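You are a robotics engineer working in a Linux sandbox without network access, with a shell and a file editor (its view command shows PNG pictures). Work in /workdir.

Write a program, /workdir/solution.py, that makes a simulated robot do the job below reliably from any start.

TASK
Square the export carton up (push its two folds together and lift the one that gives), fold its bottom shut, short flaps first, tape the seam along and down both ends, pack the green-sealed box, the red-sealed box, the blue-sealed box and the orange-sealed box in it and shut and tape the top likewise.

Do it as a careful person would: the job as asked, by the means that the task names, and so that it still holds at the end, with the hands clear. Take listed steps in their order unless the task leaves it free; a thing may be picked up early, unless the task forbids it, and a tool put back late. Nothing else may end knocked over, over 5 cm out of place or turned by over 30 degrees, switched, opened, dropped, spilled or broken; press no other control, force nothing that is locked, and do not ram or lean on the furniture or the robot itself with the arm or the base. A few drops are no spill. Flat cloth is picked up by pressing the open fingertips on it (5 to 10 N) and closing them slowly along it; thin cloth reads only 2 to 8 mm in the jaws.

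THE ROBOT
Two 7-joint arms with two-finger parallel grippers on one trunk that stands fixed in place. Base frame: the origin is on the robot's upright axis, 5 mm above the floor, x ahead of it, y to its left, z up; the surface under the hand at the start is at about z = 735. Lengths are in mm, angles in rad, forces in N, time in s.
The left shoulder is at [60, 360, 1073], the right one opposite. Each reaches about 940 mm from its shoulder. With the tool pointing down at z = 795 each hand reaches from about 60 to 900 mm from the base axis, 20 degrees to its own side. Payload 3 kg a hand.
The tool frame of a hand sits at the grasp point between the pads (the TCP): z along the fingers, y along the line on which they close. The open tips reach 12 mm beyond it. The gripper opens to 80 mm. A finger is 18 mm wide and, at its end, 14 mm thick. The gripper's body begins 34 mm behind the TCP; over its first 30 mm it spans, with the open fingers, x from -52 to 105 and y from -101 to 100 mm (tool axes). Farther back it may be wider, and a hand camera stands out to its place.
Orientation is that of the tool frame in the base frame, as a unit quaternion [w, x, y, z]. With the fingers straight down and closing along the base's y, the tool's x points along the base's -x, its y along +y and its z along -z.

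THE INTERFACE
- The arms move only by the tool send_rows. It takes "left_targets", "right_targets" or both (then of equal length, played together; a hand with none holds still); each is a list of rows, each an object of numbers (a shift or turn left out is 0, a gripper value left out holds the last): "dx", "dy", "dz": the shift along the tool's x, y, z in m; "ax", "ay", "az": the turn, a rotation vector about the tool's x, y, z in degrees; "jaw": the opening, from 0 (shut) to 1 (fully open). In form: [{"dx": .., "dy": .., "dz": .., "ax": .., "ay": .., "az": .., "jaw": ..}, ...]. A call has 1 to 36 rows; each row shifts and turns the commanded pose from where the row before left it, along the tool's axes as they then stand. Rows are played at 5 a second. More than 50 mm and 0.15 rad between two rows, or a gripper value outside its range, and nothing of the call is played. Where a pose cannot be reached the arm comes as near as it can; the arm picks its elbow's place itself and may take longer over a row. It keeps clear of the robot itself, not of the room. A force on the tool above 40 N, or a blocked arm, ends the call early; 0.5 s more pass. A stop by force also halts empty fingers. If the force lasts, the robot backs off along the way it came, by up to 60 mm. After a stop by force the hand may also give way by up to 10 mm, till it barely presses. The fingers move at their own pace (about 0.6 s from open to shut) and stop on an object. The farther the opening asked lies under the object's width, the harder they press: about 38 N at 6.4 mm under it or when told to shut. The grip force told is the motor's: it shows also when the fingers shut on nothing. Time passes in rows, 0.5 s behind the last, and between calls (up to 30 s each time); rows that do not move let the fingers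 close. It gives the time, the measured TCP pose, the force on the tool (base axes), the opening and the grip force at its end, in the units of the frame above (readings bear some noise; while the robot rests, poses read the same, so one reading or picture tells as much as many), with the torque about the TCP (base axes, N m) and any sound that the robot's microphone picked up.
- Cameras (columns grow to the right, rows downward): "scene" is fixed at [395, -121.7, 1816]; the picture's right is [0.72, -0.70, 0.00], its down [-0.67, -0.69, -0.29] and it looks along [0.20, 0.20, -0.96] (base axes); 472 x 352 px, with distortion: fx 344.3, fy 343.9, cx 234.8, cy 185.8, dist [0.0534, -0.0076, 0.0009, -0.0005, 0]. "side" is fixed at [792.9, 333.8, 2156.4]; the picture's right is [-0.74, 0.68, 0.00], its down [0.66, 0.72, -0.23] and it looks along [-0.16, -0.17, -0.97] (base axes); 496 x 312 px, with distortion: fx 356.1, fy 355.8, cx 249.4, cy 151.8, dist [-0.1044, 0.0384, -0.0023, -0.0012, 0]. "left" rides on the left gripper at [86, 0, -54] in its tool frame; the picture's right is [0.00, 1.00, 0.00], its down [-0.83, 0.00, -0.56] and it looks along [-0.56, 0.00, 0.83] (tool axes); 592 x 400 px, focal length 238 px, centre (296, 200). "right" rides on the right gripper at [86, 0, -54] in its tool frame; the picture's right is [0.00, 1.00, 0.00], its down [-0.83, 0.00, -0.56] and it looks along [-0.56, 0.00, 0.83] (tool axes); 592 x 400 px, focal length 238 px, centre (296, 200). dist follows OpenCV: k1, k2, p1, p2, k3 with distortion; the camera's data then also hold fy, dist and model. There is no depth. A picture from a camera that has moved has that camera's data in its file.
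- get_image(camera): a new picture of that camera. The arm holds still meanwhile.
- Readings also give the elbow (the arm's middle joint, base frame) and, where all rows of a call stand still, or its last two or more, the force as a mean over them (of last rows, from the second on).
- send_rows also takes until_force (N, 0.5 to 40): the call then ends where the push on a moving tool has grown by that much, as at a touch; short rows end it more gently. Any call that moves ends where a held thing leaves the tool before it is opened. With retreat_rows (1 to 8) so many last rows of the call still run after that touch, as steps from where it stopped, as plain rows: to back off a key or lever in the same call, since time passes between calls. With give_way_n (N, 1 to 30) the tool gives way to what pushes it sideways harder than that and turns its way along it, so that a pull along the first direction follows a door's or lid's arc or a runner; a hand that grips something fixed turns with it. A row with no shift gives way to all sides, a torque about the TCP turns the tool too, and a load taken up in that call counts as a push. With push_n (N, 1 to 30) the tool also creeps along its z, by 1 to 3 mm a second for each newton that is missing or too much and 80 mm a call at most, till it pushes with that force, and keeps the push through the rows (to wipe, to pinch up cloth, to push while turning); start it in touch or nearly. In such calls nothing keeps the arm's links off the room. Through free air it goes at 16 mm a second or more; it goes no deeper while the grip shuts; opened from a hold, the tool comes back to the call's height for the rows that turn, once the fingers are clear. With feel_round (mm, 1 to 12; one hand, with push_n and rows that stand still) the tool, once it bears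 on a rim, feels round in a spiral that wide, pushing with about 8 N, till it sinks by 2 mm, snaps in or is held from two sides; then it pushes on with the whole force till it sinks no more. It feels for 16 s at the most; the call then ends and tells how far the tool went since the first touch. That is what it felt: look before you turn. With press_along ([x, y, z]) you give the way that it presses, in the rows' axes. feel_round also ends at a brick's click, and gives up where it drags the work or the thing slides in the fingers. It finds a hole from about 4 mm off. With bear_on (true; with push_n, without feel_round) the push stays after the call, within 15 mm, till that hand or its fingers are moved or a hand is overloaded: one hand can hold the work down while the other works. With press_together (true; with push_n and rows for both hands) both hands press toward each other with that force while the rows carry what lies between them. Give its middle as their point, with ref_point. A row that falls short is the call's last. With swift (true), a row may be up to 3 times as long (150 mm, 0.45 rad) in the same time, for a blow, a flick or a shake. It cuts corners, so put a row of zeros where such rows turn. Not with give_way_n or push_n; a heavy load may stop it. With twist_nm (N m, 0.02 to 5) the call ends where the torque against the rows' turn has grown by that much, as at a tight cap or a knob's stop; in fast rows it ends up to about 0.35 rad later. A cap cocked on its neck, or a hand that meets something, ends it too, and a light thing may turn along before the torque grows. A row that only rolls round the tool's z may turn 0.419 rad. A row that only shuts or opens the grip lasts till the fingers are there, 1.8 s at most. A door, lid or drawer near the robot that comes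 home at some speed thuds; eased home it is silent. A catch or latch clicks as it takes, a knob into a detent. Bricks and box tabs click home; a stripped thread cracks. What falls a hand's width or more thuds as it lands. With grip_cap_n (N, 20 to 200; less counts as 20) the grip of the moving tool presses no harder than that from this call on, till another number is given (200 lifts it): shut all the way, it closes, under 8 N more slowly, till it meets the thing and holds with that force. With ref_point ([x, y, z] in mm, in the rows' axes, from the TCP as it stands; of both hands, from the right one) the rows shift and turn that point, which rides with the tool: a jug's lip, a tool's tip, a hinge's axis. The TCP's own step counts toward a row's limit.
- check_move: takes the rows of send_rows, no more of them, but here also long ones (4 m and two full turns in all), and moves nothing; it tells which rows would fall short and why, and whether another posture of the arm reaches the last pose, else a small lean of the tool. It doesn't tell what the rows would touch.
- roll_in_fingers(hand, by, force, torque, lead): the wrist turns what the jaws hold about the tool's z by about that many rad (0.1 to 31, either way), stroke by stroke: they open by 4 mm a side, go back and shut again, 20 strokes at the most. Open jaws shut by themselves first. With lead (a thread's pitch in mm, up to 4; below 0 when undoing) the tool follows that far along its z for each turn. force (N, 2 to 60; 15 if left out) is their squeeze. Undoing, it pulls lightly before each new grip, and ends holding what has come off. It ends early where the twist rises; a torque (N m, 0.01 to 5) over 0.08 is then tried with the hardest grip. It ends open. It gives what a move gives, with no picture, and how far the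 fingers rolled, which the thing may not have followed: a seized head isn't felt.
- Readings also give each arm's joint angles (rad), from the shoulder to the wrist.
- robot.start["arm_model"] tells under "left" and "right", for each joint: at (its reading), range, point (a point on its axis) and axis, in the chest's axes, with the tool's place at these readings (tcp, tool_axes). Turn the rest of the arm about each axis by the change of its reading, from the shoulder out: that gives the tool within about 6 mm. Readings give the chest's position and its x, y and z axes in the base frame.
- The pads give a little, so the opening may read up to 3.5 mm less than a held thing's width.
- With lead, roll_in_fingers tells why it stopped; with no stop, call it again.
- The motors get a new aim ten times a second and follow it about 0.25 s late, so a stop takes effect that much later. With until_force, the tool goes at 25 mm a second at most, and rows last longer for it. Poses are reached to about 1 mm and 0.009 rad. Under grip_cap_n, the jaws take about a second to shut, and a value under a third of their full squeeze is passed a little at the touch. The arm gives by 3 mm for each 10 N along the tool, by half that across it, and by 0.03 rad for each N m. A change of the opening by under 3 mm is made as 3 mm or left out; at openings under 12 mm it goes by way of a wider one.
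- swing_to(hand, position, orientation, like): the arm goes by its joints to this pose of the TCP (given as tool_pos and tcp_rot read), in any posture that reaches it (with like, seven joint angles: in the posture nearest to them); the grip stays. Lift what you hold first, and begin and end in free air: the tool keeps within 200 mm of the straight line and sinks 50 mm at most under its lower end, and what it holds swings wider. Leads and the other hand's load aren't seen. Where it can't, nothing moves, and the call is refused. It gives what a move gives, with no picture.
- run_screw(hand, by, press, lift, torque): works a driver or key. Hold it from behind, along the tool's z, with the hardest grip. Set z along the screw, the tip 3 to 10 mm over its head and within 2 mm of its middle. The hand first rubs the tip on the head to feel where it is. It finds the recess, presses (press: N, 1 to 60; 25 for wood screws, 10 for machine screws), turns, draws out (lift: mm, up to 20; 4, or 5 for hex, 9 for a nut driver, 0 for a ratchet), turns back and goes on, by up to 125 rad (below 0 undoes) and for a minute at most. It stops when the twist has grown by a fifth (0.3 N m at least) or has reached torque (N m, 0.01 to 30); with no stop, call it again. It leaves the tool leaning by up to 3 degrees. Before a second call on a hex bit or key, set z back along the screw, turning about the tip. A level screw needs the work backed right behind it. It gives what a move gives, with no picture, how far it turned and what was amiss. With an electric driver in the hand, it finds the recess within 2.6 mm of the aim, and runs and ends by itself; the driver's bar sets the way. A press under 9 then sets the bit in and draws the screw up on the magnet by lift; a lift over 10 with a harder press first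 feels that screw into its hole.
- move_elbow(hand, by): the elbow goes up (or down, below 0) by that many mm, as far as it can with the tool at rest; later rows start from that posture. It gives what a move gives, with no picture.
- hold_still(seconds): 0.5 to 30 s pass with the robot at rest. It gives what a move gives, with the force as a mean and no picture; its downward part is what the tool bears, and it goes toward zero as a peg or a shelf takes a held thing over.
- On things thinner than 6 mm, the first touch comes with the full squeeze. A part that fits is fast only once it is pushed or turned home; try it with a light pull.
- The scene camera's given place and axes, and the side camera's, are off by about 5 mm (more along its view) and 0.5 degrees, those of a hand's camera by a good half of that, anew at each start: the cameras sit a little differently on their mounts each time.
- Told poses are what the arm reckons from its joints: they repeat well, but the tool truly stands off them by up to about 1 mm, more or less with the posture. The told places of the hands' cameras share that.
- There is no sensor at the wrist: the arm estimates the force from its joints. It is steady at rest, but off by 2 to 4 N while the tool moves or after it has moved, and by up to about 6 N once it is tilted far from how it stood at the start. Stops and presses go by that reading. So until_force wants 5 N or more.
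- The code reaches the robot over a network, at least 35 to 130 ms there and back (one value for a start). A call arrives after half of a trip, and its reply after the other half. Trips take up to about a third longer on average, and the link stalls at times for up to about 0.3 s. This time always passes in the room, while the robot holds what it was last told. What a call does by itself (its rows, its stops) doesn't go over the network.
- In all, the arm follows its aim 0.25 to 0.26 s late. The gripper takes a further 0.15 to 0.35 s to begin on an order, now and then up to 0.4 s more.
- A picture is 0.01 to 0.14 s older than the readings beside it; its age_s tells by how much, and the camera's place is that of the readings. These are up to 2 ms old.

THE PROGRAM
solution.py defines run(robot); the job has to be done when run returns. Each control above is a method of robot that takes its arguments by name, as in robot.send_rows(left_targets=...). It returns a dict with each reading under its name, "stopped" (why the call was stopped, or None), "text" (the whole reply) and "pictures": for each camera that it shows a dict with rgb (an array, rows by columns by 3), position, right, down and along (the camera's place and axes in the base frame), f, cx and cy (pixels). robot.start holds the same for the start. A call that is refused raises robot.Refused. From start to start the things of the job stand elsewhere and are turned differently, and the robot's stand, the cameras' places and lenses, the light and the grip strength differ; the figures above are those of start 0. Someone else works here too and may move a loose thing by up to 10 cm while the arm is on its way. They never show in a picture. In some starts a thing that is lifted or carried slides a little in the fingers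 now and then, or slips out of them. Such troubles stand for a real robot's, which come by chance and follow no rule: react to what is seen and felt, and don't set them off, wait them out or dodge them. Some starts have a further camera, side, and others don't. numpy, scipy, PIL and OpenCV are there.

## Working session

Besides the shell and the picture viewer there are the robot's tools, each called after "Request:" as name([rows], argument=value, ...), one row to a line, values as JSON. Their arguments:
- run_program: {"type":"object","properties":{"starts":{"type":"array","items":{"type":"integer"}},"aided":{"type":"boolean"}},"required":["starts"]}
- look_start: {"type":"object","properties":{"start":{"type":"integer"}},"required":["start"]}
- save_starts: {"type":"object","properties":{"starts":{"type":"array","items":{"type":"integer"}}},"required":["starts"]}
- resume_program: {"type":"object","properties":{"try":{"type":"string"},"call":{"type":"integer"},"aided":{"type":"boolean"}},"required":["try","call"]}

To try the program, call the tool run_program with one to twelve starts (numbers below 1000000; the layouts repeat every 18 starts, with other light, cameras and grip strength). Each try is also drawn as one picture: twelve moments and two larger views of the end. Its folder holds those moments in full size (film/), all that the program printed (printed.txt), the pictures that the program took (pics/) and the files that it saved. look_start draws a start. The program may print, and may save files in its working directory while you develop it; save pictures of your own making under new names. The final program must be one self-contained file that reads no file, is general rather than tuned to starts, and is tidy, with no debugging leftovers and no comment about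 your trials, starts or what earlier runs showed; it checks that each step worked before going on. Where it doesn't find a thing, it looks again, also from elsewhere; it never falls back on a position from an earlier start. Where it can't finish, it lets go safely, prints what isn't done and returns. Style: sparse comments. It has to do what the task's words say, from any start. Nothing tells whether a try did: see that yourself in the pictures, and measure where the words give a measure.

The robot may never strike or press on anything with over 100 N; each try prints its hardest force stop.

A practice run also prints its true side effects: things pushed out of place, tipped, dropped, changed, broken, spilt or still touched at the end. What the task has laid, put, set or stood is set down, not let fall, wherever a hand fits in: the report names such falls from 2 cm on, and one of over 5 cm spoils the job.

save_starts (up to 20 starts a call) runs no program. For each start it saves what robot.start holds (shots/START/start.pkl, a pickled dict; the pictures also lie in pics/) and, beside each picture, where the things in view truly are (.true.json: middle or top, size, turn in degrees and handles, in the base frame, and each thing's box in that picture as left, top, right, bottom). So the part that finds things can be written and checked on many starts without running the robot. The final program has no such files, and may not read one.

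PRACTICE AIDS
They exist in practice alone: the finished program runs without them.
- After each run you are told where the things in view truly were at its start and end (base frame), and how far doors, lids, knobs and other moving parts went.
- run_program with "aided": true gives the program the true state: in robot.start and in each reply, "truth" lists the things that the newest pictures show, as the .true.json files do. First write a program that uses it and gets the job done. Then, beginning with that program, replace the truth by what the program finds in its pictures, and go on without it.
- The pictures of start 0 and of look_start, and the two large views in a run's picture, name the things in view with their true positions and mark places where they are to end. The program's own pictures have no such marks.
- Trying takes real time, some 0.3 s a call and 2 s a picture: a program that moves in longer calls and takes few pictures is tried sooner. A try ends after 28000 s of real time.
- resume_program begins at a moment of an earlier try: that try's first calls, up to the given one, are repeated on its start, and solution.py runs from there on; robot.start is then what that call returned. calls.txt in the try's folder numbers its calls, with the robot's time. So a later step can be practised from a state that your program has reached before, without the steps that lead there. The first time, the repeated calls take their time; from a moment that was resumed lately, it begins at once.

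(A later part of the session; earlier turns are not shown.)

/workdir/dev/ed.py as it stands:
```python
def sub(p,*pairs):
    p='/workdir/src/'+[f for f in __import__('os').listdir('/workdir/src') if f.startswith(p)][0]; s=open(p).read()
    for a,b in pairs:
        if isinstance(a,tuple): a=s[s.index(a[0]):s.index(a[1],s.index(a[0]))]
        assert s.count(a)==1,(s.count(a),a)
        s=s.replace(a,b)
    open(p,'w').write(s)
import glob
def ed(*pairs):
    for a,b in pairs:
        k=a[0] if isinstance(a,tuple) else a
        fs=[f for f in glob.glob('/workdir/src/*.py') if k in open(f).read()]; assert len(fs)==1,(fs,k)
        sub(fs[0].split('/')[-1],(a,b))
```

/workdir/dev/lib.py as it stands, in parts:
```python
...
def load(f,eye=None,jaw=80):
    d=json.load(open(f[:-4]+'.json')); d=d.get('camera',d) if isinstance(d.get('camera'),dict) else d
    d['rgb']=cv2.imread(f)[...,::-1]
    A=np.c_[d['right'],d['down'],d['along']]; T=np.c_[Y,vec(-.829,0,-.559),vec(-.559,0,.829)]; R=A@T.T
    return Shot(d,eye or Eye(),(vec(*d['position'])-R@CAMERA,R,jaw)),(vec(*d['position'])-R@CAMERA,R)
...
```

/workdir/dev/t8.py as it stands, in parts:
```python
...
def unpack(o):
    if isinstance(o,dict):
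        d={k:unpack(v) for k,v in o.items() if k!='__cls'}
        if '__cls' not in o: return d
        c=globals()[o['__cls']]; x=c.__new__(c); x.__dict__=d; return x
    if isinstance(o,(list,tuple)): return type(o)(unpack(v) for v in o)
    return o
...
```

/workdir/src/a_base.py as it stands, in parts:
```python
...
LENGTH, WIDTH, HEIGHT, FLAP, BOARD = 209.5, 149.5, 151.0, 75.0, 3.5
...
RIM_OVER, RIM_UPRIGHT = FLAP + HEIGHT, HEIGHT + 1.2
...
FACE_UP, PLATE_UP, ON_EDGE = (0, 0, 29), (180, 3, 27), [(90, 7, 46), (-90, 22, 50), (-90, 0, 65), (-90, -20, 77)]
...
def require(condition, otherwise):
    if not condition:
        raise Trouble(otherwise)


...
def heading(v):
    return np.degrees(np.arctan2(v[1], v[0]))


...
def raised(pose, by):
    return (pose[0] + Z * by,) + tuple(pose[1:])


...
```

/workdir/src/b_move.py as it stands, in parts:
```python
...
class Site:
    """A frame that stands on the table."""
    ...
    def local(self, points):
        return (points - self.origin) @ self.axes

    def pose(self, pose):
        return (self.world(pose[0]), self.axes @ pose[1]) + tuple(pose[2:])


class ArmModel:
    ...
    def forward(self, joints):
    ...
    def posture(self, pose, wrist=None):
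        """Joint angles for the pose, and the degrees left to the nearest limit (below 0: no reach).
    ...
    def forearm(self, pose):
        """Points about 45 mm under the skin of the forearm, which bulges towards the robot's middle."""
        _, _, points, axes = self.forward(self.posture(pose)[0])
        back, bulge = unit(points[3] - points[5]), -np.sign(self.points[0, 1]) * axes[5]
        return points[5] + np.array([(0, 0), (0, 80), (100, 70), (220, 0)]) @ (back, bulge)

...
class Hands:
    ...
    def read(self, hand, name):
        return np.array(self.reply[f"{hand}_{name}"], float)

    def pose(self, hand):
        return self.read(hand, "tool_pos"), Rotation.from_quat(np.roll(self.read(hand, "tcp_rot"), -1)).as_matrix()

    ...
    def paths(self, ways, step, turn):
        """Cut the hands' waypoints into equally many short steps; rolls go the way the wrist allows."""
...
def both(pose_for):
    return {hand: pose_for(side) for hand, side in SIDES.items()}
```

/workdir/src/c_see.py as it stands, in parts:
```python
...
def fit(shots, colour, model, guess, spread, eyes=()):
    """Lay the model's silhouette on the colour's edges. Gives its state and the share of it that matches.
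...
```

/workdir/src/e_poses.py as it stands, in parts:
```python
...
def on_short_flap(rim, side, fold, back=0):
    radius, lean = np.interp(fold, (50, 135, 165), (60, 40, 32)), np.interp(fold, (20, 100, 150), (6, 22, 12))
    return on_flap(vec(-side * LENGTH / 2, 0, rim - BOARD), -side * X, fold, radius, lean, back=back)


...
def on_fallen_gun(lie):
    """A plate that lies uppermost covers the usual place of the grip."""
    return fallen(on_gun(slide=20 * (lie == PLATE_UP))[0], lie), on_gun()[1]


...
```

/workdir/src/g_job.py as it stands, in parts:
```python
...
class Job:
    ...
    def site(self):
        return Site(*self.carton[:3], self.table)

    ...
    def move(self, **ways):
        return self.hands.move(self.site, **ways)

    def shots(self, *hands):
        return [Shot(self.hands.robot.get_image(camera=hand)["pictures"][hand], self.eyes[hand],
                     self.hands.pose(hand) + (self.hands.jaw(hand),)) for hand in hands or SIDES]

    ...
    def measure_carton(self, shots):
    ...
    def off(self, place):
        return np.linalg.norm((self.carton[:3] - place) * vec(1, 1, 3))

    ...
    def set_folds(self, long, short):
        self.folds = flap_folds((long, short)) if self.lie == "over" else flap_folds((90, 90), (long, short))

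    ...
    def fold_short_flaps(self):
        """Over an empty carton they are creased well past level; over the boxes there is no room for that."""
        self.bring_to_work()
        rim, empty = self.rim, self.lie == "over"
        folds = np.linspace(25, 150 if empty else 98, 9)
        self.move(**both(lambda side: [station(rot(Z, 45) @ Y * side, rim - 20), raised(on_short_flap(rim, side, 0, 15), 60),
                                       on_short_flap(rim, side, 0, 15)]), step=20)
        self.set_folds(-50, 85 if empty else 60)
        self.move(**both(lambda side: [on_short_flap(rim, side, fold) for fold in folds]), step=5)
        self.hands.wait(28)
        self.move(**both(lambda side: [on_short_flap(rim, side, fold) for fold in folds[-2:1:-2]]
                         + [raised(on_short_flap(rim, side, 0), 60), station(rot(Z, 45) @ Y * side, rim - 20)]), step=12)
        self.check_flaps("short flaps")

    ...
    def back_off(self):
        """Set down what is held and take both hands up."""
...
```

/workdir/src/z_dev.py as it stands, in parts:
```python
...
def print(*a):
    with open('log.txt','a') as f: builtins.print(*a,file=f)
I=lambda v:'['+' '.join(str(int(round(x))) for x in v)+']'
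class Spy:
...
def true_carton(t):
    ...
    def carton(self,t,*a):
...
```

```bash
cd /workdir && ls runs 2>/dev/null | tail -30; ls; d=$(ls -d */117_start65 2>/dev/null); echo $d; sed -n 130,137p $d/calls.txt | cut -c1-200; cat src/z_dev.py | sed -n 1,141p
```

```text
112_start30
112_start56
113_start1
113_start13
113_start16
113_start21
113_start7
114_start103
114_start108
114_start111
114_start114
114_start115
115_start103
116_start103
117_start10
117_start103
117_start111
117_start114
117_start65
118_start65
119_start65
120_start65
121_start65
122_start65
123_start65
124_start65
125_start65
126_start65
127_start65
128_start65
build.py
crop.py
dev
final_v1.py
gl.sh
last.sh
lg.sh
logs.sh
mk.sh
mont.py
pics
runs
shots
sm.sh
solution.py
src
src_bak1
start0
v
wall.py
runs/117_start65
130 277.0 s get_image
131 277.1 s get_image
132 281.3 s send_rows
133 289.1 s send_rows
134 289.8 s send_rows
135 318.4 s hold_still
136 324.0 s send_rows
137 326.0 s swing_to
# ---- DEV ONLY
import builtins, pickle, base64, zlib, sys, traceback
np.set_printoptions(precision=1,suppress=True,linewidth=250)
def print(*a):
    with open('log.txt','a') as f: builtins.print(*a,file=f)
I=lambda v:'['+' '.join(str(int(round(x))) for x in v)+']'
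class Spy:
    def __init__(s,r): s.r=r; s.start=r.start; s.Refused=r.Refused; s.n=CALL0; s.truth={}; s.pics=0
    def __getattr__(s,name):
        def f(**k):
            s.n+=1
            if s.n>1500: raise SystemError('too many calls')
            try: r=getattr(s.r,name)(**k)
            except s.Refused as e: print(f'  {s.n} {name} REFUSED',[x.name for x in traceback.extract_stack() if hasattr(Job,x.name)][-2:],str(e)[:200]); raise
            if name=='get_image': s.pics+=1; s.truth.update({t['name'].replace('export carton ',''):t for t in r.get('truth',[])})
            else:
                s.truth={}
                fr=[x for x in traceback.extract_stack() if hasattr(Job,x.name) and x.name not in('move','close_in','roll')]
                hs=[h for h in SIDES if h+'_targets' in k or k.get('hand')==h] or SIDES
                ex=[l.split('; the commanded')[0].replace('the force on the tool changed by as much as was asked','touch')[:200] for l in r['text'].split('\n') if l and not l.startswith(('hardest','time_s','left_','right_','chest','stops so','left joints allow','right joints allow'))]
                o=''
                with open('q.txt','a') as fq: builtins.print(s.n,name,fr[-1].name if fr else '',r['time_s'],*[I(np.degrees(r[h+'_joint angles']))+I(r[h+'_elbow'])+I(r[h+'_tool_pos']) for h in SIDES],file=fq)
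                if getattr(JOB,'room',None):
                    P=JOB.hands.models['left'].forward(np.array(r['left_joint angles']))[2]; gap=JOB.room.within(JOB.room.wall,P[[2,3,4]])
                    if gap.min()<105: o+=f' WALL{I(gap)}'
                if name!='send_rows': o+=' '+name[:5]
                for h in hs:
                    q=np.degrees(r[h+'_joint angles']); lim=np.degrees(np.array(s.start['arm_model'][h]['range']).T) if 'arm_model' in s.start else LIM
                    odd=abs(sin(q[2])*sin(q[1]))>.4 or min((q-lim[0]).min(),(lim[1]-q).min())<3
                    o+=f" {h[0]} F{I(r[h+'_force'])} w{r[h+'_gripper_width']:.1f}"+(f" Q{I(q)}" if odd else '')
                    if h=='left' and any('lay_tape' in x.name for x in fr) and JOB.carton is not None: o+=f" T{r[h+'_torque']@JOB.site.axes[:,1]:.2f}"
                if fr and any('tape' in x.name for x in fr) and r.get('truth') and 'left' in JOB.hands.loaded:
                    try:
                        t={t['name'].replace('export carton ',''):t for t in r['truth']}; S=JOB.site; c,R,_=true_carton(t); u=R[:,0]*np.sign(R[:,0]@S.axes[:,0])
                        o+=f" c{I(S.local(c)-(JOB.rim-75.5)*Z)} yaw{heading(u@S.axes):.0f} "+' '.join(f"{v['now']:.0f}" for n,v in sorted(t.items()) if 'flap' in n and abs(v['now']-90)>1 and ('bottom' in n)==(JOB.lie=='over'))
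                        g=t.get('red tape gun')
                        if g: P=np.array(r['left_tool_pos']); G=Rotation.from_quat(np.roll(r['left_tcp_rot'],-1)).as_matrix()@on_gun()[1].T; o+=f" in{I((vec(*g['centre'])-P)@G+GUN_GRIP-29*Z)}"
                        if g and g['tilt']>80:
                            a=S.local(vec(*g['centre'])); d=S.local(vec(*g['handles'][0]))-a; st=np.degrees(np.arctan2(d[2],d[0]))+10.3
                            o+=f" gun{I(a+frame(Y,-slope(st))@(GUN_ROLLER*FLAT)-(JOB.rim+BOARD)*Z)} st{st:.0f}"
                    except Exception as e: o+=' ?'
                th=[t for t in r.get('truth',[]) if t['name'].endswith('left wall')]
                if fr and fr[-1].name=='open_carton' and r.get('truth'):
                    try:
                        c,R,a=true_carton({t['name'].replace('export carton ',''):t for t in r['truth']}); S=JOB.site; d=R@(LENGTH*X+WIDTH*slope(a))/2
                        o+=f" near{I(S.local(c-d))} far{I(S.local(c+d))} L{I(S.local(vec(*r['left_tool_pos']))[::2])} R{I(S.local(vec(*r['right_tool_pos']))[::2])}"
                    except Exception: pass
                print(f"  {s.n} {fr[-1].name if fr else ''}"+o,f"th{th[0]['now']:.0f}" if th and fr and fr[-1].name in('square_up','open_carton','follow') else '',*ex)
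            return r
        return f
LIM=np.array([[-164,-99,-164,6,-164,-33,-209],[164,99,164,174,164,179,119]])
def true_carton(t):
    th=None
    for n in('left wall','right wall','back wall'):
        if n in t: th=t[n]['now'] if n!='back wall' else 180-t[n]['now']
    d=vec(WIDTH*cos(th),0,WIDTH*sin(th)); C=vec(LENGTH,0,0); M={'left wall':d,'back wall':C+d,'right wall':C}; n=vec(sin(th),0,-cos(th))*1.75
    for e,s in(('top',1),('bottom',-1)):
        M.update({f'front {e} flap':C/2+s*75.5*Y-1.75*Z,f'back {e} flap':C/2+d+s*75.5*Y+1.75*Z,f'left {e} flap':d/2+s*72*Y-n,f'right {e} flap':C+d/2+s*72*Y+n})
    a=np.array([M[n] for n in M if n in t]); q=np.array([t[n]['pivot'] for n in M if n in t]); R=Rotation.align_vectors(q-q.mean(0),a-a.mean(0))[0].as_matrix()
    return q.mean(0)-R@a.mean(0)+R@(C+d)/2,R,th
def spy_on():
    global fit
    _fit=fit; _init=Shot.__init__
    def init(s,p,e,h): _init(s,p,e,h); s.hand=h
    Shot.__init__=init
    for fn in('find_fallen_gun','gun_shift','rolling_over_place'):
        def logged(*a,_f=globals()[fn],_n=fn):
            r=_f(*a); print('#',_n,r); return r
        globals()[fn]=logged
    def tape_tint(shot,site,p,_f=globals()['tape_tint']):
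        print('# tint',I(100*_f(shot,site,p if len(p)>2 else p[0]+grid((0,),(0,),range(5,-66,-10))))); return _f(shot,site,p)
    globals()['tape_tint']=tape_tint
    def fit(*a,**k):
        r=_fit(*a,**k); fit.last=(a,r); return r
    def wrap_(name,tell):
        old=getattr(Job,name)
        def new(self,*a,**k):
            try: return old(self,*a,**k)
            finally:
                try: print('*',name,f'p{self.hands.robot.pics} m{fit.last[1][1]:.2f}',*tell(self,self.hands.robot.truth,*a))
                except Exception as e: print('*',name,'?',repr(e))
        setattr(Job,name,new)
    def carton(self,t,*a):
        (shots,_,model,*_),(s,m)=fit.last; yield s[:5]; yield I(s[5:13])
        pickle.dump(([(x.place,x.eye.gain,x.eye.mount,x.hand) for x in shots],fit.last[0][3],fit.last[0][4],s,self.lie,self.table,t),open(f'see{self.hands.robot.pics}.pkl','wb'))
        if m<.4:
            ims=[]
            for x in shots[:2]:
                im=np.uint8(np.clip(x.rgb-8,0,255)).copy()
                for p in x.pixels(rim_points(model(s[:13]))[outline(x,model(s[:13]))[0]]): cv2.circle(im,tuple(np.int32(np.clip(p+.5,-1e4,1e4)).tolist()),1,(255,0,0),-1)
                ims.append(im)
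            cv2.imwrite(f'fit{self.hands.robot.pics}.png',np.hstack(ims)[...,::-1])
        if t:
            c,R,th=true_carton(t); yaw=heading(R[:,1])-90 if self.lie=='lying' else heading(R[:,0])
            yield 'err'; yield np.r_[(vec(*s[:2],0)-c*FLAT)@rot(Z,s[2])[:,:2],wrap(s[2]-yaw,180)]; yield f'th{th:.0f} z{c[2]-self.table:.1f}'
            yield ' '.join(f"{''.join(w[0] for w in n.split()[:2])}{v['now']:.0f}" for n,v in sorted(t.items()) if 'flap' in n and abs(v['now'])>2.5 and abs(v['now']-90)>1)
    def gun(self,t,*a):
        yield self.gun; g=t.get('red tape gun')
        if g: yield 'err'; yield (self.gun-vec(*g['centre'][:2],g['yaw']))@rot(Z,g['yaw']); yield f"z{g['centre'][2]-self.table:.1f} tilt{g['tilt']}"
    def box(self,t,shots,seal,*a):
        p,a=self.boxes[seal]; yield seal; yield I(np.r_[p,a]); g=t.get(seal+'-sealed box')
        if g: yield 'err'; yield (p-g['centre']-63*Z)@rot(Z,a)
    wrap_('see_carton',carton); wrap_('calibrate',carton); wrap_('see_gun',gun); wrap_('see_fallen_gun',gun); wrap_('see_box',box)
def run(robot):
    global JOB
    spy_on(); robot=Spy(robot)
    if STATE:
        JOB=job=Job.__new__(Job); first,d=pickle.loads(zlib.decompress(base64.b64decode(STATE))); job.__dict__=unpack(d); job.hands.robot=robot; job.hands.reply=robot.start if 'left_force' in robot.start else job.hands.reply
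    else: JOB=job=Job(robot); first=0
    for k,v in dict(slant_error={},gun_home=job.gun,gun_taken=False,tape_laid=False).items(): job.__dict__.setdefault(k,v)
    job.failures=Trouble,robot.Refused; job.bearings=itertools.cycle((120,40,170,80,0))
    if 'custom' in globals():
        job.hands.aim={h:job.hands.pose(h) for h in SIDES}
        try: return custom(job)
        except Exception: print(traceback.format_exc()); return
    for i,(name,step) in enumerate(job.steps()):
        if i<first: continue
        pickle.dump((robot.n,i,pack(job.__dict__)),open(f'state{i}.pkl','wb'))
        if i>LAST: break
        print('==',i,name,'call',robot.n,'t',job.hands.reply['time_s'],job.work if i==4 else '')
        try:
            if RETRY:
                if not job.attempt(name,step): print('FAILED',name); return
            else: step()
        except Exception as e:
            print('FAILED',name,repr(e) if isinstance(e,Trouble) else traceback.format_exc())
            for c in('left','right','scene'): robot.get_image(camera=c)
            return
    print('DONE t',job.hands.reply['time_s'])
def pack(o):
    if isinstance(o,dict): return {k:pack(v) if k not in('robot','pictures','survey','failures','bearings') else [] for k,v in o.items()}
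    if isinstance(o,(list,tuple)): return type(o)(pack(v) for v in o)
    if type(o).__name__ in('Hands','Eye','Site','Room','ArmModel'): return {'__cls':type(o).__name__,**pack(o.__dict__)}
    return o
def unpack(o):
    if isinstance(o,dict):
        d={k:unpack(v) for k,v in o.items() if k!='__cls'}
        if '__cls' not in o: return d
        c=globals()[o['__cls']]; x=c.__new__(c); x.__dict__=d; return x
    if isinstance(o,(list,tuple)): return type(o)(unpack(v) for v in o)
    return o
```

```bash
cd /workdir && grep -E "^(12[89]|13[0-6]) " runs/117_start65/q.txt; for r in 119 120 121 122 123 124 125 126 128; do echo == $r; cat runs/${r}_start65/q.txt | tail -4 | cut -c1-220; grep -v "row 1 " runs/${r}_start65/log.txt | tail -6 | cut -c1-200; done
```

```text
128 send_rows stations 276.2 [-1 -12 2 124 13 72 -109][75 358 1399][537 319 1124] [39 -6 4 121 8 56 -35][93 -326 1396][455 30 1125]
129 send_rows stations 277.0 [-1 -12 2 124 13 72 -109][75 358 1399][537 319 1124] [39 -6 4 121 8 56 -35][93 -326 1396][455 30 1125]
132 send_rows fold_short_flaps 281.3 [-7 -46 34 161 29 56 -12][-111 291 1343][367 210 1032] [37 46 5 54 1 83 -123][282 -181 1233][625 139 1033]
133 send_rows fold_short_flaps 289.1 [-14 -23 45 162 31 25 -12][4 286 1386][424 195 949] [38 43 6 72 7 72 -123][271 -181 1246][567 155 949]
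134 send_rows fold_short_flaps 289.8 [-14 -23 45 162 31 26 -12][3 287 1386][421 196 947] [38 43 6 72 6 72 -123][271 -181 1246][571 154 947]
135 hold_still fold_short_flaps 318.4 [-14 -23 45 162 31 26 -12][3 286 1386][421 196 947] [38 43 6 72 6 72 -123][271 -181 1246][571 154 947]
136 send_rows fold_short_flaps 324.0 [-4 -39 8 151 17 62 -66][-72 340 1371][422 305 1104] [34 16 1 93 12 70 -88][197 -265 1354][570 44 1104]
== 119
T now [0 -1 152] 0 86.9 [('back bot', -51), ('front bo', -51), ('left bot', 0), ('right bo', 0)]
== 120
127 send_rows  286.1 [-12 -30 42 160 33 30 -13][-31 285 1378][433 192 992] [36 42 10 68 8 79 -123][271 -189 1254][558 158 993]
  127  l F[2 0 4] w59.0 r F[-1 1 6] w59.0 
T now [-1 -2 152] 1 88.3 [('back bot', -51), ('front bo', -51), ('left bot', 71), ('right bo', 70)]
== 121
T now [0 7 152] 65 24.0 [('back bot', -130), ('front bo', -126), ('left bot', 1), ('right bo', 1)]
== 122
127 send_rows  283.3 [-10 -39 36 157 27 52 -12][-75 286 1361][397 203 1029] [38 41 6 64 2 78 -122][266 -187 1259][596 146 1030]
129 send_rows  284.1 [-12 -38 38 156 28 52 -12][-70 281 1362][401 200 1028] [38 41 6 65 2 79 -122][265 -187 1260][592 147 1030]
131 send_rows  285.0 [-12 -37 38 156 28 52 -12][-65 280 1364][406 199 1028] [39 40 6 66 2 78 -121][262 -188 1263][587 149 1029]
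133 send_rows  286.0 [-12 -36 39 156 28 48 -12][-60 281 1366][412 198 1024] [38 40 7 66 3 78 -121][263 -188 1262][580 151 1025]
 [ -0.  -57.    0. ]]
  133  l F[-2 0 2] w59.0 r F[4 -2 3] w59.0 
T 11 [-1 -2 152] 1 88.3 [('back bot', -51), ('front bo', -51), ('left bot', 33), ('right bo', 30)]
[[ 57.   -0.   -1.3]
 [  1.3   0.   57. ]
 [ -0.  -57.    0. ]]
== 123
127 send_rows  289.1 [-14 -23 45 162 31 25 -12][4 286 1386][424 195 949] [38 43 6 72 7 72 -123][271 -181 1246][567 155 949]
  127  l F[2 2 5] w59.4 r F[1 0 4] w59.4 
T 36 [0 7 152] 65 24.0 [('back bot', -130), ('front bo', -126), ('left bot', 1), ('right bo', 1)]
[[ 24.4  -0.1 -51.5]
 [ 51.5   0.1  24.4]
 [  0.  -57.    0.1]]
== 124
127 send_rows  284.1 [-12 -36 39 156 28 48 -12][-60 281 1366][412 198 1024] [38 40 7 67 3 78 -121][262 -188 1264][580 151 1025]
129 send_rows  285.1 [-13 -35 39 156 29 45 -12][-55 281 1368][418 196 1020] [38 40 7 67 4 78 -121][263 -189 1264][574 153 1020]
131 send_rows  286.4 [-12 -33 40 158 30 40 -12][-46 282 1372][426 194 1011] [37 40 8 68 6 79 -122][265 -189 1261][566 155 1011]
 [ -0.  -57.    0. ]]
  131  l F[-1 -3 4] w59.4 r F[2 1 5] w59.0 
T 16 [-1 -1 152] 1 88.4 [('back bot', -51), ('front bo', -51), ('left bot', 52), ('right bo', 50)]
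[[ 57.   -0.   -1.4]
 [  1.4   0.   57. ]
 [ -0.  -57.    0. ]]
== 125
127 send_rows  282.9 [-9 -43 35 159 28 55 -12][-94 288 1352][380 207 1031] [38 44 5 59 1 81 -123][274 -184 1245][612 143 1031]
  127  l F[0 -1 -1] w59.0 r F[1 1 0] w59.0  stopped in row 5 (right hand): touch
T 36 [0 -1 152] 0 87.4 [('back bot', -51), ('front bo', -51), ('left bot', 1), ('right bo', 1)]
[[ 57.   -0.   -0.3]
 [  0.3  -0.   57. ]
 [ -0.  -57.   -0. ]]
== 126
127 send_rows  286.7 [-12 -29 42 160 32 28 -13][-27 285 1379][436 191 990] [36 42 10 67 8 80 -123][272 -188 1252][556 158 991]
  127  l F[-2 -2 2] w59.0 r F[2 1 2] w59.0  stopped in row 24 (right hand): touch
T 36 [0 10 152] 62 25.900000000000006 [('back bot', -77), ('front bo', -79), ('left bot', 3), ('right bo', 2)]
[[ 27.    0.1 -50.2]
 [ 50.2  -0.1  27. ]
 [ -0.  -57.   -0.1]]
== 128
127 send_rows  283.1 [-9 -41 36 158 28 54 -12][-87 288 1356][386 206 1030] [38 43 6 61 1 80 -122][271 -185 1250][606 144 1030]
  127  l F[0 0 -1] w59.0 r F[2 1 -1] w59.0  stopped in row 6 (right hand): touch
T 36 [1 8 152] 6 84.2 [('back bot', -51), ('front bo', -51), ('left bot', 3), ('right bo', 5)]
[[ 56.7   0.1  -5.5]
 [  5.5  -0.   56.7]
 [  0.1 -57.   -0. ]]
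['[-114 0 291]', '[114 0 292]'] [array([ 0.1, 57. , -0.2]), array([ -0.1, -57. ,   0.1])]cat: runs/119_start65/q.txt: No such file or directory
cat: runs/121_start65/q.txt: No such file or directory
```

```bash
cd /workdir && cat > dev/c6.py <<'E'
def custom(job):
    h=job.hands; rim=job.rim
    def tell(tag):
        h.robot.get_image(camera='scene'); t=h.robot.truth
        try: c,R,a=true_carton(t); print('T',tag,I(job.site.local(c)),round(heading(R[:,0]@job.site.axes)),a,[(n[:8],round(v['now'])) for n,v in sorted(t.items()) if 'bottom flap' in n])
        except Exception as e: print('T',tag,'?')
    job.carton[:3]=[495.9510120734255, 174.51379363278872, -15.64290656451022]
    h.aim=both(lambda side:job.site.pose(on_short_flap(rim,side,0,15))[:2])
    P=h.paths(both(lambda side: [job.site.pose(on_short_flap(rim, side, fold)) for fold in np.linspace(25,150,9)]),5,7)
    h.move(**{k:v[:8]+[v[7]]*28 for k,v in P.items()},step=5.1); tell(8)
    job.set_folds(-50,20)
    try: print(job.measure_carton(job.shots()),fit.last[1][1])
    except Trouble as e: print(e)
    job.back_off(); tell('off')
E
cat build.py | head -40; python3 build.py from=117_start65:7 custom=dev/c6.py; grep -n "def fit" -A42 src/c_see.py
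```

```text
# build.py [final] | [last=N] [from=RUNDIR:STEP] [retry]
import sys,glob,pickle,base64,zlib
a=dict((x.split('=')+[1])[:2] for x in sys.argv[1:])
s=''.join(open(f).read() for f in sorted(glob.glob('/workdir/src/[a-y]_*.py')))
if 'final' not in a:
    st,n='',0
    if 'from' in a:
        d,i=a['from'].split(':'); n,i,o=pickle.load(open(f'/workdir/runs/{d}/state{i}.pkl','rb')); st=base64.b64encode(zlib.compress(pickle.dumps((i,o)))).decode(); print('resume',d,'call',n)
    s+=f"\nSTATE={st!r}\nCALL0={n}\nLAST={a.get('last',99)}\nRETRY={'retry' in a}\n"+open('/workdir/src/z_dev.py').read()
if 'custom' in a: s+='\n'+open(a['custom']).read()
open('/workdir/solution.py','w').write(s.rstrip()+'\n'); compile(s,'solution.py','exec')
resume 117_start65 call 126
136:def fit(shots, colour, model, guess, spread, eyes=()):
137-    """Lay the model's silhouette on the colour's edges. Gives its state and the share of it that matches.
138-
139-    The mounts of the given eyes are fitted along with it and returned behind the state.
140-    """
141-    count = len(guess)
142-    prior = np.r_[guess, np.zeros(6 * len(eyes))]
143-    spread = np.r_[spread, [2, 2, 3, 0.25, 0.25, 0.25] * len(eyes)]
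144-    state, free = prior.copy(), np.flatnonzero(spread)
145-
146-    def misses(values, edges):
147-        points = rim_points(model(values[:count]))
148-        mounts = dict(zip(eyes, values[count:].reshape(-1, 6)))
149-        return np.concatenate([((shot.pixels(points[keep], mounts.get(shot.eye)) - found) * normals).sum(axis=1)
150-                               for shot, (keep, normals, found, _) in zip(shots, edges)])
151-
152-    for reach in (14, 10, 7, 5, 5, 5):
153-        edges = [find_edges(shot, colour, model(state[:count]), reach) for shot in shots]
154-        miss = misses(state, edges)
155-        if len(miss) < 12:
156-            return state, 0.0
157-        slopes = np.array([misses(state + np.eye(len(state))[i] * 0.02, edges) - miss for i in free]).T / 0.02
158-        change = np.zeros(len(free))
159-        for scale in np.geomspace(reach / 2, reach / 7, 4):
160-            weighted = slopes.T * 0.5 / (1 + ((miss + slopes @ change) / scale) ** 2)
161-            change = -np.linalg.solve(weighted @ slopes + np.diag(spread[free] ** -2.0),
162-                                      weighted @ miss + (state - prior)[free] / spread[free] ** 2)
163-        state[free] += change
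164-    return state, (abs(misses(state, edges)) < 1.5).sum() / sum(entry[3] for entry in edges)
165-
166-
```

Request:
resume_program(try="117_start65", call=132, aided=true)

```text
start 65: the simulator could not run this start; take another
```

```bash
cd /workdir && cat runs/129_start65/log.txt | cut -c1-220
```

```text
cat: runs/129_start65/log.txt: No such file or directory
```

Request:
resume_program(try="117_start65", call=132, aided=true)

```text
start 65: the program ran to its end; ended at 291 s after 6 calls; force stops 1, the hardest at 40 N; side effects: none; picture: runs/130_start65/film.png
truly, at the start (base frame, mm): green-sealed box middle [574.0, -50.0, 806.0], turned -149.0 degrees; export carton inside top [523.0, 294.0, 817.0], turned -87.0 degrees; red-sealed box middle [602.0, -100.0, 806.0], turned -149.0 degrees; blue-sealed box middle [634.0, -149.0, 806.0], turned -149.0 degrees; orange-sealed box middle [662.0, -200.0, 806.0], turned -149.0 degrees; ribbed foam stand middle [619.0, -124.0, 756.0], turned -149.0 degrees; export carton left wall middle [591.0, 327.0, 747.0], turned to 2.0 degrees (shut 90.0, open 0.0); export carton left bottom flap middle [481.0, 322.0, 747.0], turned to 0.0 degrees (shut 90.0, open 0.0); export carton front bottom flap middle [479.0, 291.0, 741.0], turned to 0.0 degrees (shut 90.0, open 0.0); export carton left top flap middle [701.0, 332.0, 747.0], turned to 0.0 degrees (shut 90.0, open 0.0); export carton front top flap middle [706.0, 302.0, 741.0], turned to 0.0 degrees (shut 90.0, open 0.0); export carton back wall middle [600.0, 147.0, 750.0], turned to 178.0 degrees (shut 90.0, open 0.0); export carton back bottom flap middle [486.0, 142.0, 750.0], turned to 0.0 degrees (shut 90.0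, open 0.0); export carton right wall middle [601.0, 117.0, 743.0], turned to 2.0 degrees (shut 90.0, open 0.0); export carton right bottom flap middle [491.0, 112.0, 743.0], turned to -0.0 degrees (shut 90.0, open 0.0); export carton back top flap middle [714.0, 153.0, 750.0], turned to 0.0 degrees (shut 90.0, open 0.0)
truly, at the end (base frame, mm): export carton middle [474.0, 97.0, 890.0], turned -14.0 degrees; green-sealed box middle [574.0, -50.0, 806.0], turned -149.0 degrees; export carton inside top [493.0, 172.0, 960.0], turned -14.0 degrees; red-sealed box middle [602.0, -100.0, 806.0], turned -149.0 degrees; blue-sealed box middle [634.0, -149.0, 806.0], turned -149.0 degrees; orange-sealed box middle [662.0, -200.0, 806.0], turned -149.0 degrees; export carton left bottom flap middle [397.0, 196.0, 1000.0], turned to 7.9 degrees (shut 90.0, open 0.0); export carton right bottom flap middle [594.0, 146.0, 1000.0], turned to 7.1 degrees (shut 90.0, open 0.0); export carton front bottom flap middle [467.0, 69.0, 990.0], turned to -50.9 degrees (shut 90.0, open 0.0); export carton back bottom flap middle [524.0, 274.0, 990.0], turned to -51.2 degrees (shut 90.0, open 0.0); export carton left wall middle [392.0, 198.0, 890.0], turned to 88.2 degrees (shut 90.0, open 0.0); export carton right wall middle [599.0, 145.0, 890.0], turned to 88.2 degrees (shut 90.0, open 0.0); export carton back wall middle [516.0, 245.0, 890.0], turned to 91.8 degrees (shut 90.0, open 0.0); export carton left top flap middle [393.0, 197.0, 780.0], turned to 1.4 degrees (shut 90.0, open 0.0); export carton right top flap middle [599.0, 145.0, 780.0], turned to -0.0 degrees (shut 90.0, open 0.0); export carton front top flap middle [474.0, 97.0, 777.0], turned to -0.1 degrees (shut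 90.0, open 0.0)
truly, parts that move: export carton left wall turns from 90 (shut) to 0 (open) degrees: 2 at the start, 2 to 135 on the way, 88.2 at the end; export carton left bottom flap turns from 90 (shut) to 0 (open) degrees: 0 at the start, 0 to 20.3 on the way, 7.9 at the end; export carton front bottom flap turns from 90 (shut) to 0 (open) degrees: 0 at the start, -91 to 0.1 on the way, -50.9 at the end; export carton left top flap turns from 90 (shut) to 0 (open) degrees: 0 at the start, 0 to 1.4 on the way, 1.4 at the end; export carton front top flap turns from 90 (shut) to 0 (open) degrees: 0 at the start, -0.6 to 0.1 on the way, -0.1 at the end; export carton back wall turns from 90 (shut) to 0 (open) degrees: 178 at the start, 45 to 178 on the way, 91.8 at the end; export carton back bottom flap turns from 90 (shut) to 0 (open) degrees: 0 at the start, -91.5 to 0.5 on the way, -51.2 at the end; export carton right wall turns from 90 (shut) to 0 (open) degrees: 2 at the start, 2 to 135 on the way, 88.2 at the end
```

```bash
cd /workdir && ls runs | tail -3; cat runs/$(ls runs | tail -1)/log.txt | cut -c1-220
```

```text
127_start65
128_start65
130_start65
  127  l F[-2 0 1] w59.0 r F[5 0 1] w59.0 
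T 8 [0 -3 152] 1 88.3 [('back bot', -51), ('front bo', -51), ('left bot', 20), ('right bo', 19)]
[495.2 171.7 -13.9  88.3   0.  -48.7  19.1 -48.   17.5   1.3   1.6   1.4   1.8] 0.8142857142857143
  131 back_off l F[2 0 -1] w59.0 r F[1 2 0] w59.0 
T off [0 -3 152] 1 88.2 [('back bot', -51), ('front bo', -51), ('left bot', 8), ('right bo', 7)]
```

```bash
cd /workdir && python3 - <<'E'
exec(open('/workdir/dev/ed.py').read())
ed(("""                                       on_short_flap(rim, side, 0, 15)]), step=20)
        self.set_folds(-50, 85 if empty else 60)
""","""                                       on_short_flap(rim, side, 0, 15)]), step=20)
        self.move(**both(lambda side: on_short_flap(rim, side, 15)), step=4)
        require(self.off(self.measure_carton(self.shots())[:3]) < 30, "the carton gave way instead of its flaps")
        self.set_folds(-50, 85 if empty else 60)
"""))
E
grep -v "row 1 " runs/117_start103/log.txt | awk '/^  23[0-9] /,0' | head -48 | cut -c1-200; grep -E "^(25[0-9]) " runs/117_start103/q.txt | cut -c1-100
```

```text
  230 stick l F[0 2 -4] w22.7 T-0.33 c[0 -4 2] yaw1  in[1 -1 -7] gun[131 17 -55] st42 
  231 stick l F[0 4 -6] w22.7 T-0.27 c[-1 -4 2] yaw1  in[1 0 -7] gun[131 17 -54] st42  heard: rip
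  232 tape_wall l F[1 2 -6] w22.7 T-0.18 c[-1 -4 2] yaw1  in[1 -1 -7] gun[127 18 -56] st43 
  233 lay_tape l F[5 0 -2] w22.7 T-0.76 c[0 -4 2] yaw1  in[0 -1 -8] gun[130 1 -51] st66 
  234 draw_gun_off l F[-1 2 -4] w22.7 T-0.33 c[-1 -4 2] yaw1  in[0 -1 -7] gun[131 122 -5] st65  heard: snap
  235 draw_gun_off l F[-2 2 -7] w22.0 T-0.43 c[-1 -4 2] yaw1  in[1 1 -8] gun[99 131 51] st89 
  236 put_gun_back swing l F[-2 0 0] w0.0 c[0 0 2] yaw1   heard: thud stopped (left hand): the held thing left the tool
Trying to tape the bottom: stopped (left hand): the held thing left the tool; the commanded pose is now the measured one
  237 back_off l F[-2 0 0] w20.2 
  238 back_off l F[-2 1 -1] w20.2 r F[-3 0 0] w79.6 
  239 stations l F[-1 0 -1] w20.2 r F[-2 0 1] w79.6 
  240 stations swing r F[0 1 2] w79.6 
  241 stations swing l F[-1 1 0] w20.2 
  242 stations l F[-1 1 -1] w79.6 r F[-1 0 2] w79.6 
* see_carton p45 m0.74 [494.  190.9 -24.9  88.5   0. ] [87 90 89 90 3 2 3 2] err [ 0.6 -0.3 -2.6] th88 z152.9 
  245 park_right swing r F[-1 0 -1] w79.6 
  246 park_right r F[-1 0 -1] w79.6 
  247 view_from_above swing l F[-1 1 1] w79.6 
  248 view_from_above l F[-1 0 1] w79.6 
  250 view_from_above l F[-1 1 1] w79.6 
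  251 view_from_above l F[0 2 0] w79.6 
# find_fallen_gun ((180, 3, 27), array([847.2, 196.6,  62.4]), np.float64(0.6698083422362793))
* see_fallen_gun p47 m0.00 [847.2 196.6  62.4] err [ 0.2 -1.3 -0.6] z28.6 tilt176
# gun_shift [-30.  60.   0.]
  253 drag_gun swing l F[-3 2 0] w79.6 
  254 drag_gun l F[-4 2 -1] w0.0 
  255 drag_gun l F[-2 0 0] w0.0 
  256 feel_down l F[-2 -1 1] w0.0  stopped in row 35 (left hand): touch
  257 drag_gun l F[-2 0 4] w0.0 
  258 view_from_above l F[-3 1 -2] w0.0 
  259 view_from_above swing l F[0 0 0] w0.0 
  260 view_from_above l F[0 0 0] w79.6 
  262 view_from_above l F[0 2 3] w79.6 
  263 view_from_above l F[0 0 1] w79.6 
# find_fallen_gun ((180, 3, 27), array([812.2, 249.1,  66.4]), np.float64(0.5660549533368553))
* see_fallen_gun p49 m0.11 [812.2 249.1  66.4] err [0.6 3.4 2.4] z28.6 tilt176
# gun_shift [0. 0. 0.]
  265 hover_over_gun swing l F[-2 0 1] w79.6 
  266 grip_gun l F[-2 0 1] w49.7 
  267 grip_gun l F[-3 2 1] w49.7  the left forearm leant on something, up to 50 N stopped in row 5 (left hand): the arm was blocked (forearm on something outside)
Trying to tape the bottom: stopped in row 5 (left hand): the arm was blocked (forearm on something outside); the commanded pose is now the measured one
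  268 back_off l F[-2 1 0] w49.7  the left forearm leant on something, up to 6 N
  269 stations l F[-3 1 0] w49.7 
  270 stations swing l F[-1 2 0] w49.7 
  271 stations swing r F[-1 0 0] w79.6 
  272 stations l F[-1 0 0] w79.6 r F[-1 0 0] w79.6 
* see_carton p51 m0.66 [492.1 192.2 -22.4  88.3   0. ] [90 90 90 90 4 4 3 4] err [ 0.4 -0.2 -0. ] th88 z152.9 
  275 park_right swing r F[0 1 2] w79.6 
250 send_rows view_from_above 527.7 [5 21 4 76 -2 97 1][251 339 1337][670 278 1145] [0 -17 0 130 0 6
251 send_rows view_from_above 528.5 [5 21 4 76 -1 97 1][251 339 1337][670 277 1145] [0 -17 0 130 0 6
253 swing_to drag_gun 534.3 [8 36 0 70 9 56 -26][309 325 1281][842 230 1087] [0 -17 0 130 0 67 0][46
254 send_rows drag_gun 536.4 [8 49 1 68 10 44 -28][351 320 1217][869 227 944] [0 -17 0 130 0 67 0][4
255 send_rows drag_gun 538.0 [7 54 2 69 10 39 -29][362 319 1191][870 227 884] [0 -17 0 130 0 67 0][4
256 send_rows feel_down 545.7 [7 61 2 67 10 34 -29][373 317 1156][870 228 821] [0 -17 0 130 0 67 0][
257 send_rows drag_gun 548.3 [1 53 4 81 11 29 -35][362 346 1196][839 286 820] [0 -17 0 130 0 67 0][4
258 send_rows view_from_above 550.5 [1 34 3 74 9 54 -30][306 349 1288][840 288 1076] [0 -17 0 130 0 
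259 swing_to view_from_above 552.1 [3 28 -1 69 0 88 0][281 350 1313][743 330 1137] [0 -17 0 130 0 67
```

```bash
cd /workdir && grep -E "^(26[5-8]) " runs/117_start103/q.txt | cut -c1-100; grep -c "" runs/117_start103/q.txt; grep -B1 -A1 "forearm leant" runs/117_start103/log.txt | grep -E "grip_gun|gun_shift" | cut -c1-120; grep "see_fallen_gun\|gun_shift" runs/117_start103/log.txt | cut -c1-100; cat dev/t8.py | head -30; ls runs/117_start103/film
```

```text
265 swing_to hover_over_gun 562.7 [14 44 2 53 -17 81 -95][330 288 1242][812 206 1076] [0 -17 0 130 0
266 send_rows grip_gun 565.9 [16 49 -1 82 -21 48 -84][341 281 1219][771 201 826] [0 -17 0 130 0 67 0
267 send_rows grip_gun 567.4 [16 51 -1 81 -21 46 -83][347 279 1206][778 198 809] [0 -17 0 130 0 67 0
268 send_rows back_off 572.0 [15 34 2 69 -17 75 -92][295 294 1290][778 199 1086] [0 -17 0 130 0 67 0
282
  266 grip_gun l F[-2 0 1] w49.7 
  267 grip_gun l F[-3 2 1] w49.7  the left forearm leant on something, up to 50 N stopped in row 5 (left hand): the arm 
  284 grip_gun l F[-1 0 0] w49.7  the left forearm leant on something, up to 22 N
  285 grip_gun l F[-2 0 1] w49.7  the left forearm leant on something, up to 44 N stopped in row 3 (left hand): the arm 
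  302 grip_gun l F[-2 0 -1] w49.7  the left forearm leant on something, up to 18 N stopped in row 13 (left hand): the ar
  319 grip_gun l F[-2 2 1] w49.7  the left forearm leant on something, up to 15 N stopped in row 13 (left hand): the arm
  348 grip_gun l F[-2 1 0] w49.7  the left forearm leant on something, up to 19 N stopped in row 13 (left hand): the arm
* see_fallen_gun p47 m0.00 [847.2 196.6  62.4] err [ 0.2 -1.3 -0.6] z28.6 tilt176
# gun_shift [-30.  60.   0.]
* see_fallen_gun p49 m0.11 [812.2 249.1  66.4] err [0.6 3.4 2.4] z28.6 tilt176
# gun_shift [0. 0. 0.]
* see_fallen_gun p53 m0.17 [805.9 246.9  63.3] err [-0.6 -1.3  0.3] z28.6 tilt176
# gun_shift [0. 0. 0.]
* see_fallen_gun p57 m0.20 [794.  244.3  61.7] err [-5.5 -1.9  0.7] z28.6 tilt176
# gun_shift [0. 0. 0.]
* see_fallen_gun p61 m0.15 [784.9 252.5  60.7] err [ 0.8 -0.5  0.7] z28.6 tilt176
# gun_shift [0. 0. 0.]
* see_fallen_gun p65 m0.20 [774.4 249.6  58.9] err [-4.1 -1.8 -0.1] z28.6 tilt176
# gun_shift [30.  0.  0.]
* see_fallen_gun p67 m0.11 [783.4 250.5  58.8] err [-3.9 -0.5  0.8] z28.6 tilt176
# gun_shift [0. 0. 0.]
import glob,pickle,time,sys,re
exec(''.join(open(f).read() for f in sorted(glob.glob('/workdir/src/[a-y]_*.py'))))
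np.set_printoptions(precision=0,suppress=True)
def unpack(o):
    if isinstance(o,dict):
        d={k:unpack(v) for k,v in o.items() if k!='__cls'}
        if '__cls' not in o: return d
        c=globals()[o['__cls']]; x=c.__new__(c); x.__dict__=d; return x
    if isinstance(o,(list,tuple)): return type(o)(unpack(v) for v in o)
    return o
def jobs():
    best={}
    for f in sorted(glob.glob('/workdir/runs/*/state4.pkl')):
        s=int(re.search(r'start(\d+)',f).group(1)); best[s]=f
    for s in sorted(best,key=lambda s:(s%18,s)):
        try:
            j=Job.__new__(Job); j.__dict__=unpack(pickle.load(open(best[s],'rb'))[2]); j.room.others; j.room.wall; j.hands.models['left'].roll_sign
        except Exception as e: continue
        yield s,j
if __name__=='__main__':
    _bp=best_place
    def best_place(room,models,places,balls,poses,worth):
        b=_bp(room,models,places,balls,poses,worth); s=Site(*b,room.table)
        sp=[(round(models[h].posture(s.pose(p))[1]),h[0],i) for h in SIDES for i,p in enumerate(poses[h])]
        cl=[(round(room.clearance(hand_balls([p]),b[None])[0]),h[0],i) for h in SIDES for i,p in enumerate(poses[h])]+[(round(room.clearance(balls,b[None])[0]),'c',0)]
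        print(' |',b,*min(cl),'q',*min(sp),end=''); return b
    for s,j in jobs():
        print(s%18,s,end=''); w=work_place(j.room,j.hands.models); st=j.room.blocks[-1][0]
        print(' pick',j.room.clearance(slab_balls(112,80,200),np.array([w,j.work]),(st,*PICKING_ROOM)),'old' if (w!=j.work).any() else '',j.work if (w!=j.work).any() else '','stand',st.origin[:2],round(heading(st.axes[:,0])))
00_0s.png
01_29s.png
02_62s.png
03_88s.png
04_112s.png
05_144s.png
06_210s.png
07_266s.png
08_371s.png
09_461s.png
10_606s.png
11_734s.png
```

View /workdir/runs/117_start103/film.png

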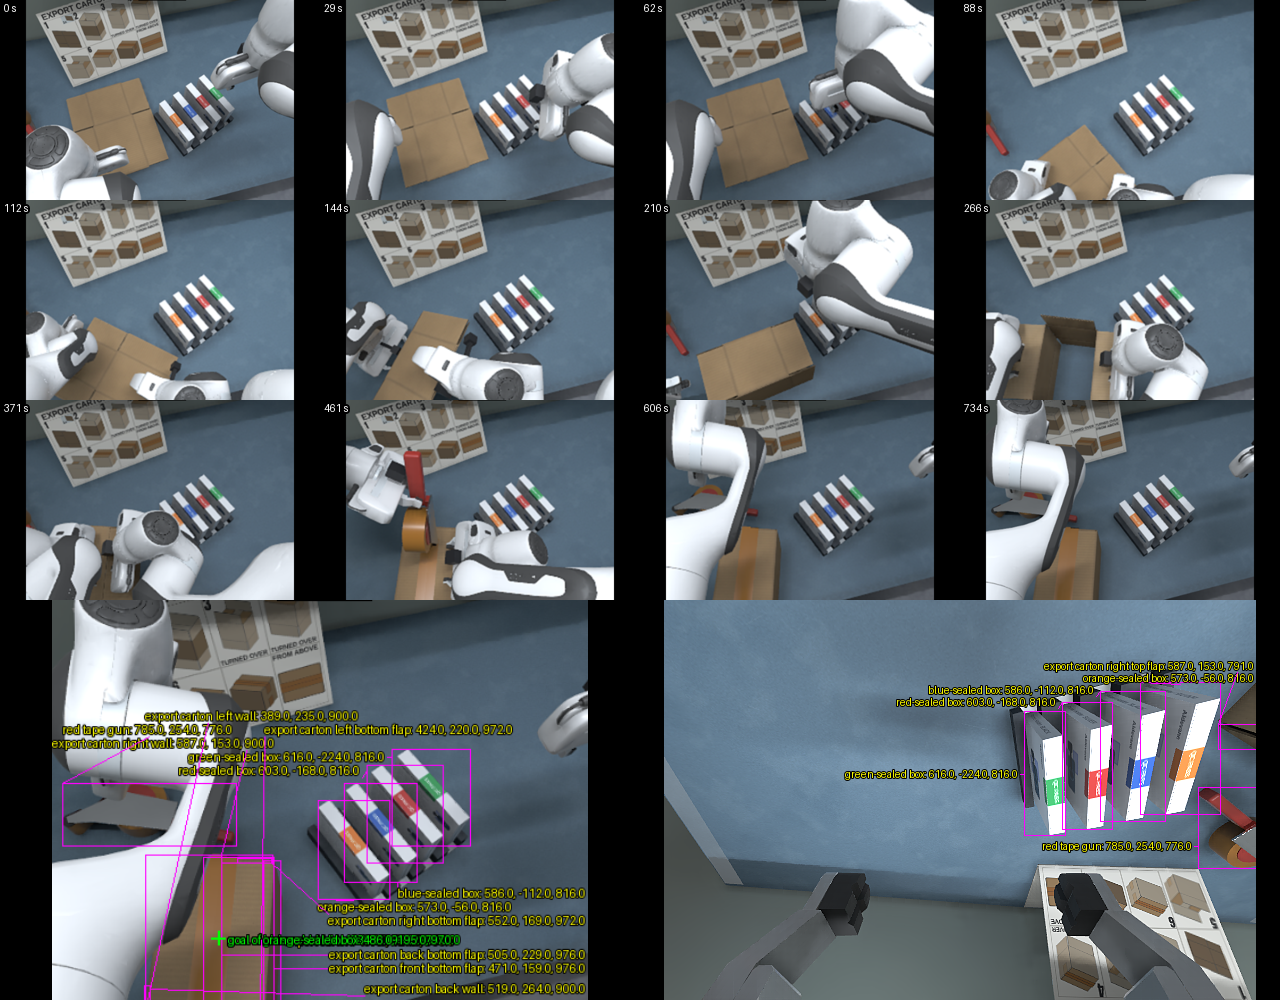

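```bash
cd /workdir && grep -n "gave way instead" src/*.py; cat > dev/t13.py <<'E'
exec(open('/workdir/dev/t8.py').read().split("if __name__")[0])
j=Job.__new__(Job); j.__dict__=unpack(pickle.load(open('/workdir/runs/117_start103/state9.pkl','rb'))[2])
m=j.hands.models['left']; j.carton[:3]=494,191,-22.3
print(j.table,j.gun_home)
for g in ([812.2,249.1,66.4],[783,250,58.8]):
  for up in (0,30,55,70):
    p=Site(*g,j.table).pose(raised(on_fallen_gun(PLATE_UP),up))
    f=j.site.local(m.forearm(p)); print(up,p[0],np.degrees(m.posture(p)[0]),np.linalg.norm(np.maximum(abs(f)-(LENGTH/2,WIDTH/2,RIM_OVER),0),axis=1)-45,f.ravel())
q=np.radians([16,51,-1,81,-21,46,-83]); print(j.site.local(m.forward(q)[2]))
E
python3 dev/t13.py
```

```text
src/g_job.py:370:        require(self.off(self.measure_carton(self.shots())[:3]) < 30, "the carton gave way instead of its flaps")
747.4 [790. 467.  18.]
0 [772. 201. 771.] [ 15.  55.   0.  80. -23.  45. -82.] [ 15.   3. -10.  75.] [165.  71. 226. 153.  -5. 204.  71.  -6. 261. -18.  48. 346.]
30 [772. 201. 801.] [ 15.  52.   0.  82. -22.  47. -83.] [22.  5. 17. 98.] [165.  70. 256. 154.  -6. 234.  70.  -7. 288. -22.  47. 369.]
55 [772. 201. 826.] [ 15.  49.   0.  82. -21.  48. -84.] [ 36.  15.  39. 117.] [165.  69. 280. 155.  -8. 258.  69.  -9. 310. -26.  45. 388.]
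70 [772. 201. 841.] [ 15.  47.   0.  83. -21.  49. -85.] [ 47.  24.  52. 127.] [165.  68. 295. 155.  -8. 273.  69.  -9. 323. -28.  45. 398.]
0 [737. 208. 771.] [ 15.  48.   0.  93. -26.  37. -86.] [-26. -44.  -2.  93.] [124.  71. 225. 106.  -4. 203.  32.  -5. 269. -45.  48. 364.]
30 [737. 208. 801.] [ 15.  45.   0.  95. -25.  39. -87.] [-11. -38.  24. 116.] [123.  69. 254. 107.  -6. 232.  30.  -7. 295. -50.  46. 387.]
55 [737. 208. 826.] [ 15.  42.   0.  95. -24.  41. -88.] [ 11. -14.  46. 135.] [123.  68. 279. 109.  -8. 257.  29.  -9. 317. -55.  45. 406.]
70 [737. 208. 841.] [ 15.  40.   0.  96. -23.  42. -89.] [ 25.   0.  59. 145.] [123.  67. 293. 109.  -9. 271.  29. -10. 330. -58.  44. 416.]
[[-466.   -9.  326.]
 [-466.   -9.  326.]
 [-221.   18.  525.]
 [-170.   26.  461.]
 [ 168.   69.  265.]
 [ 168.   69.  265.]
 [ 259.   87.  162.]]
```

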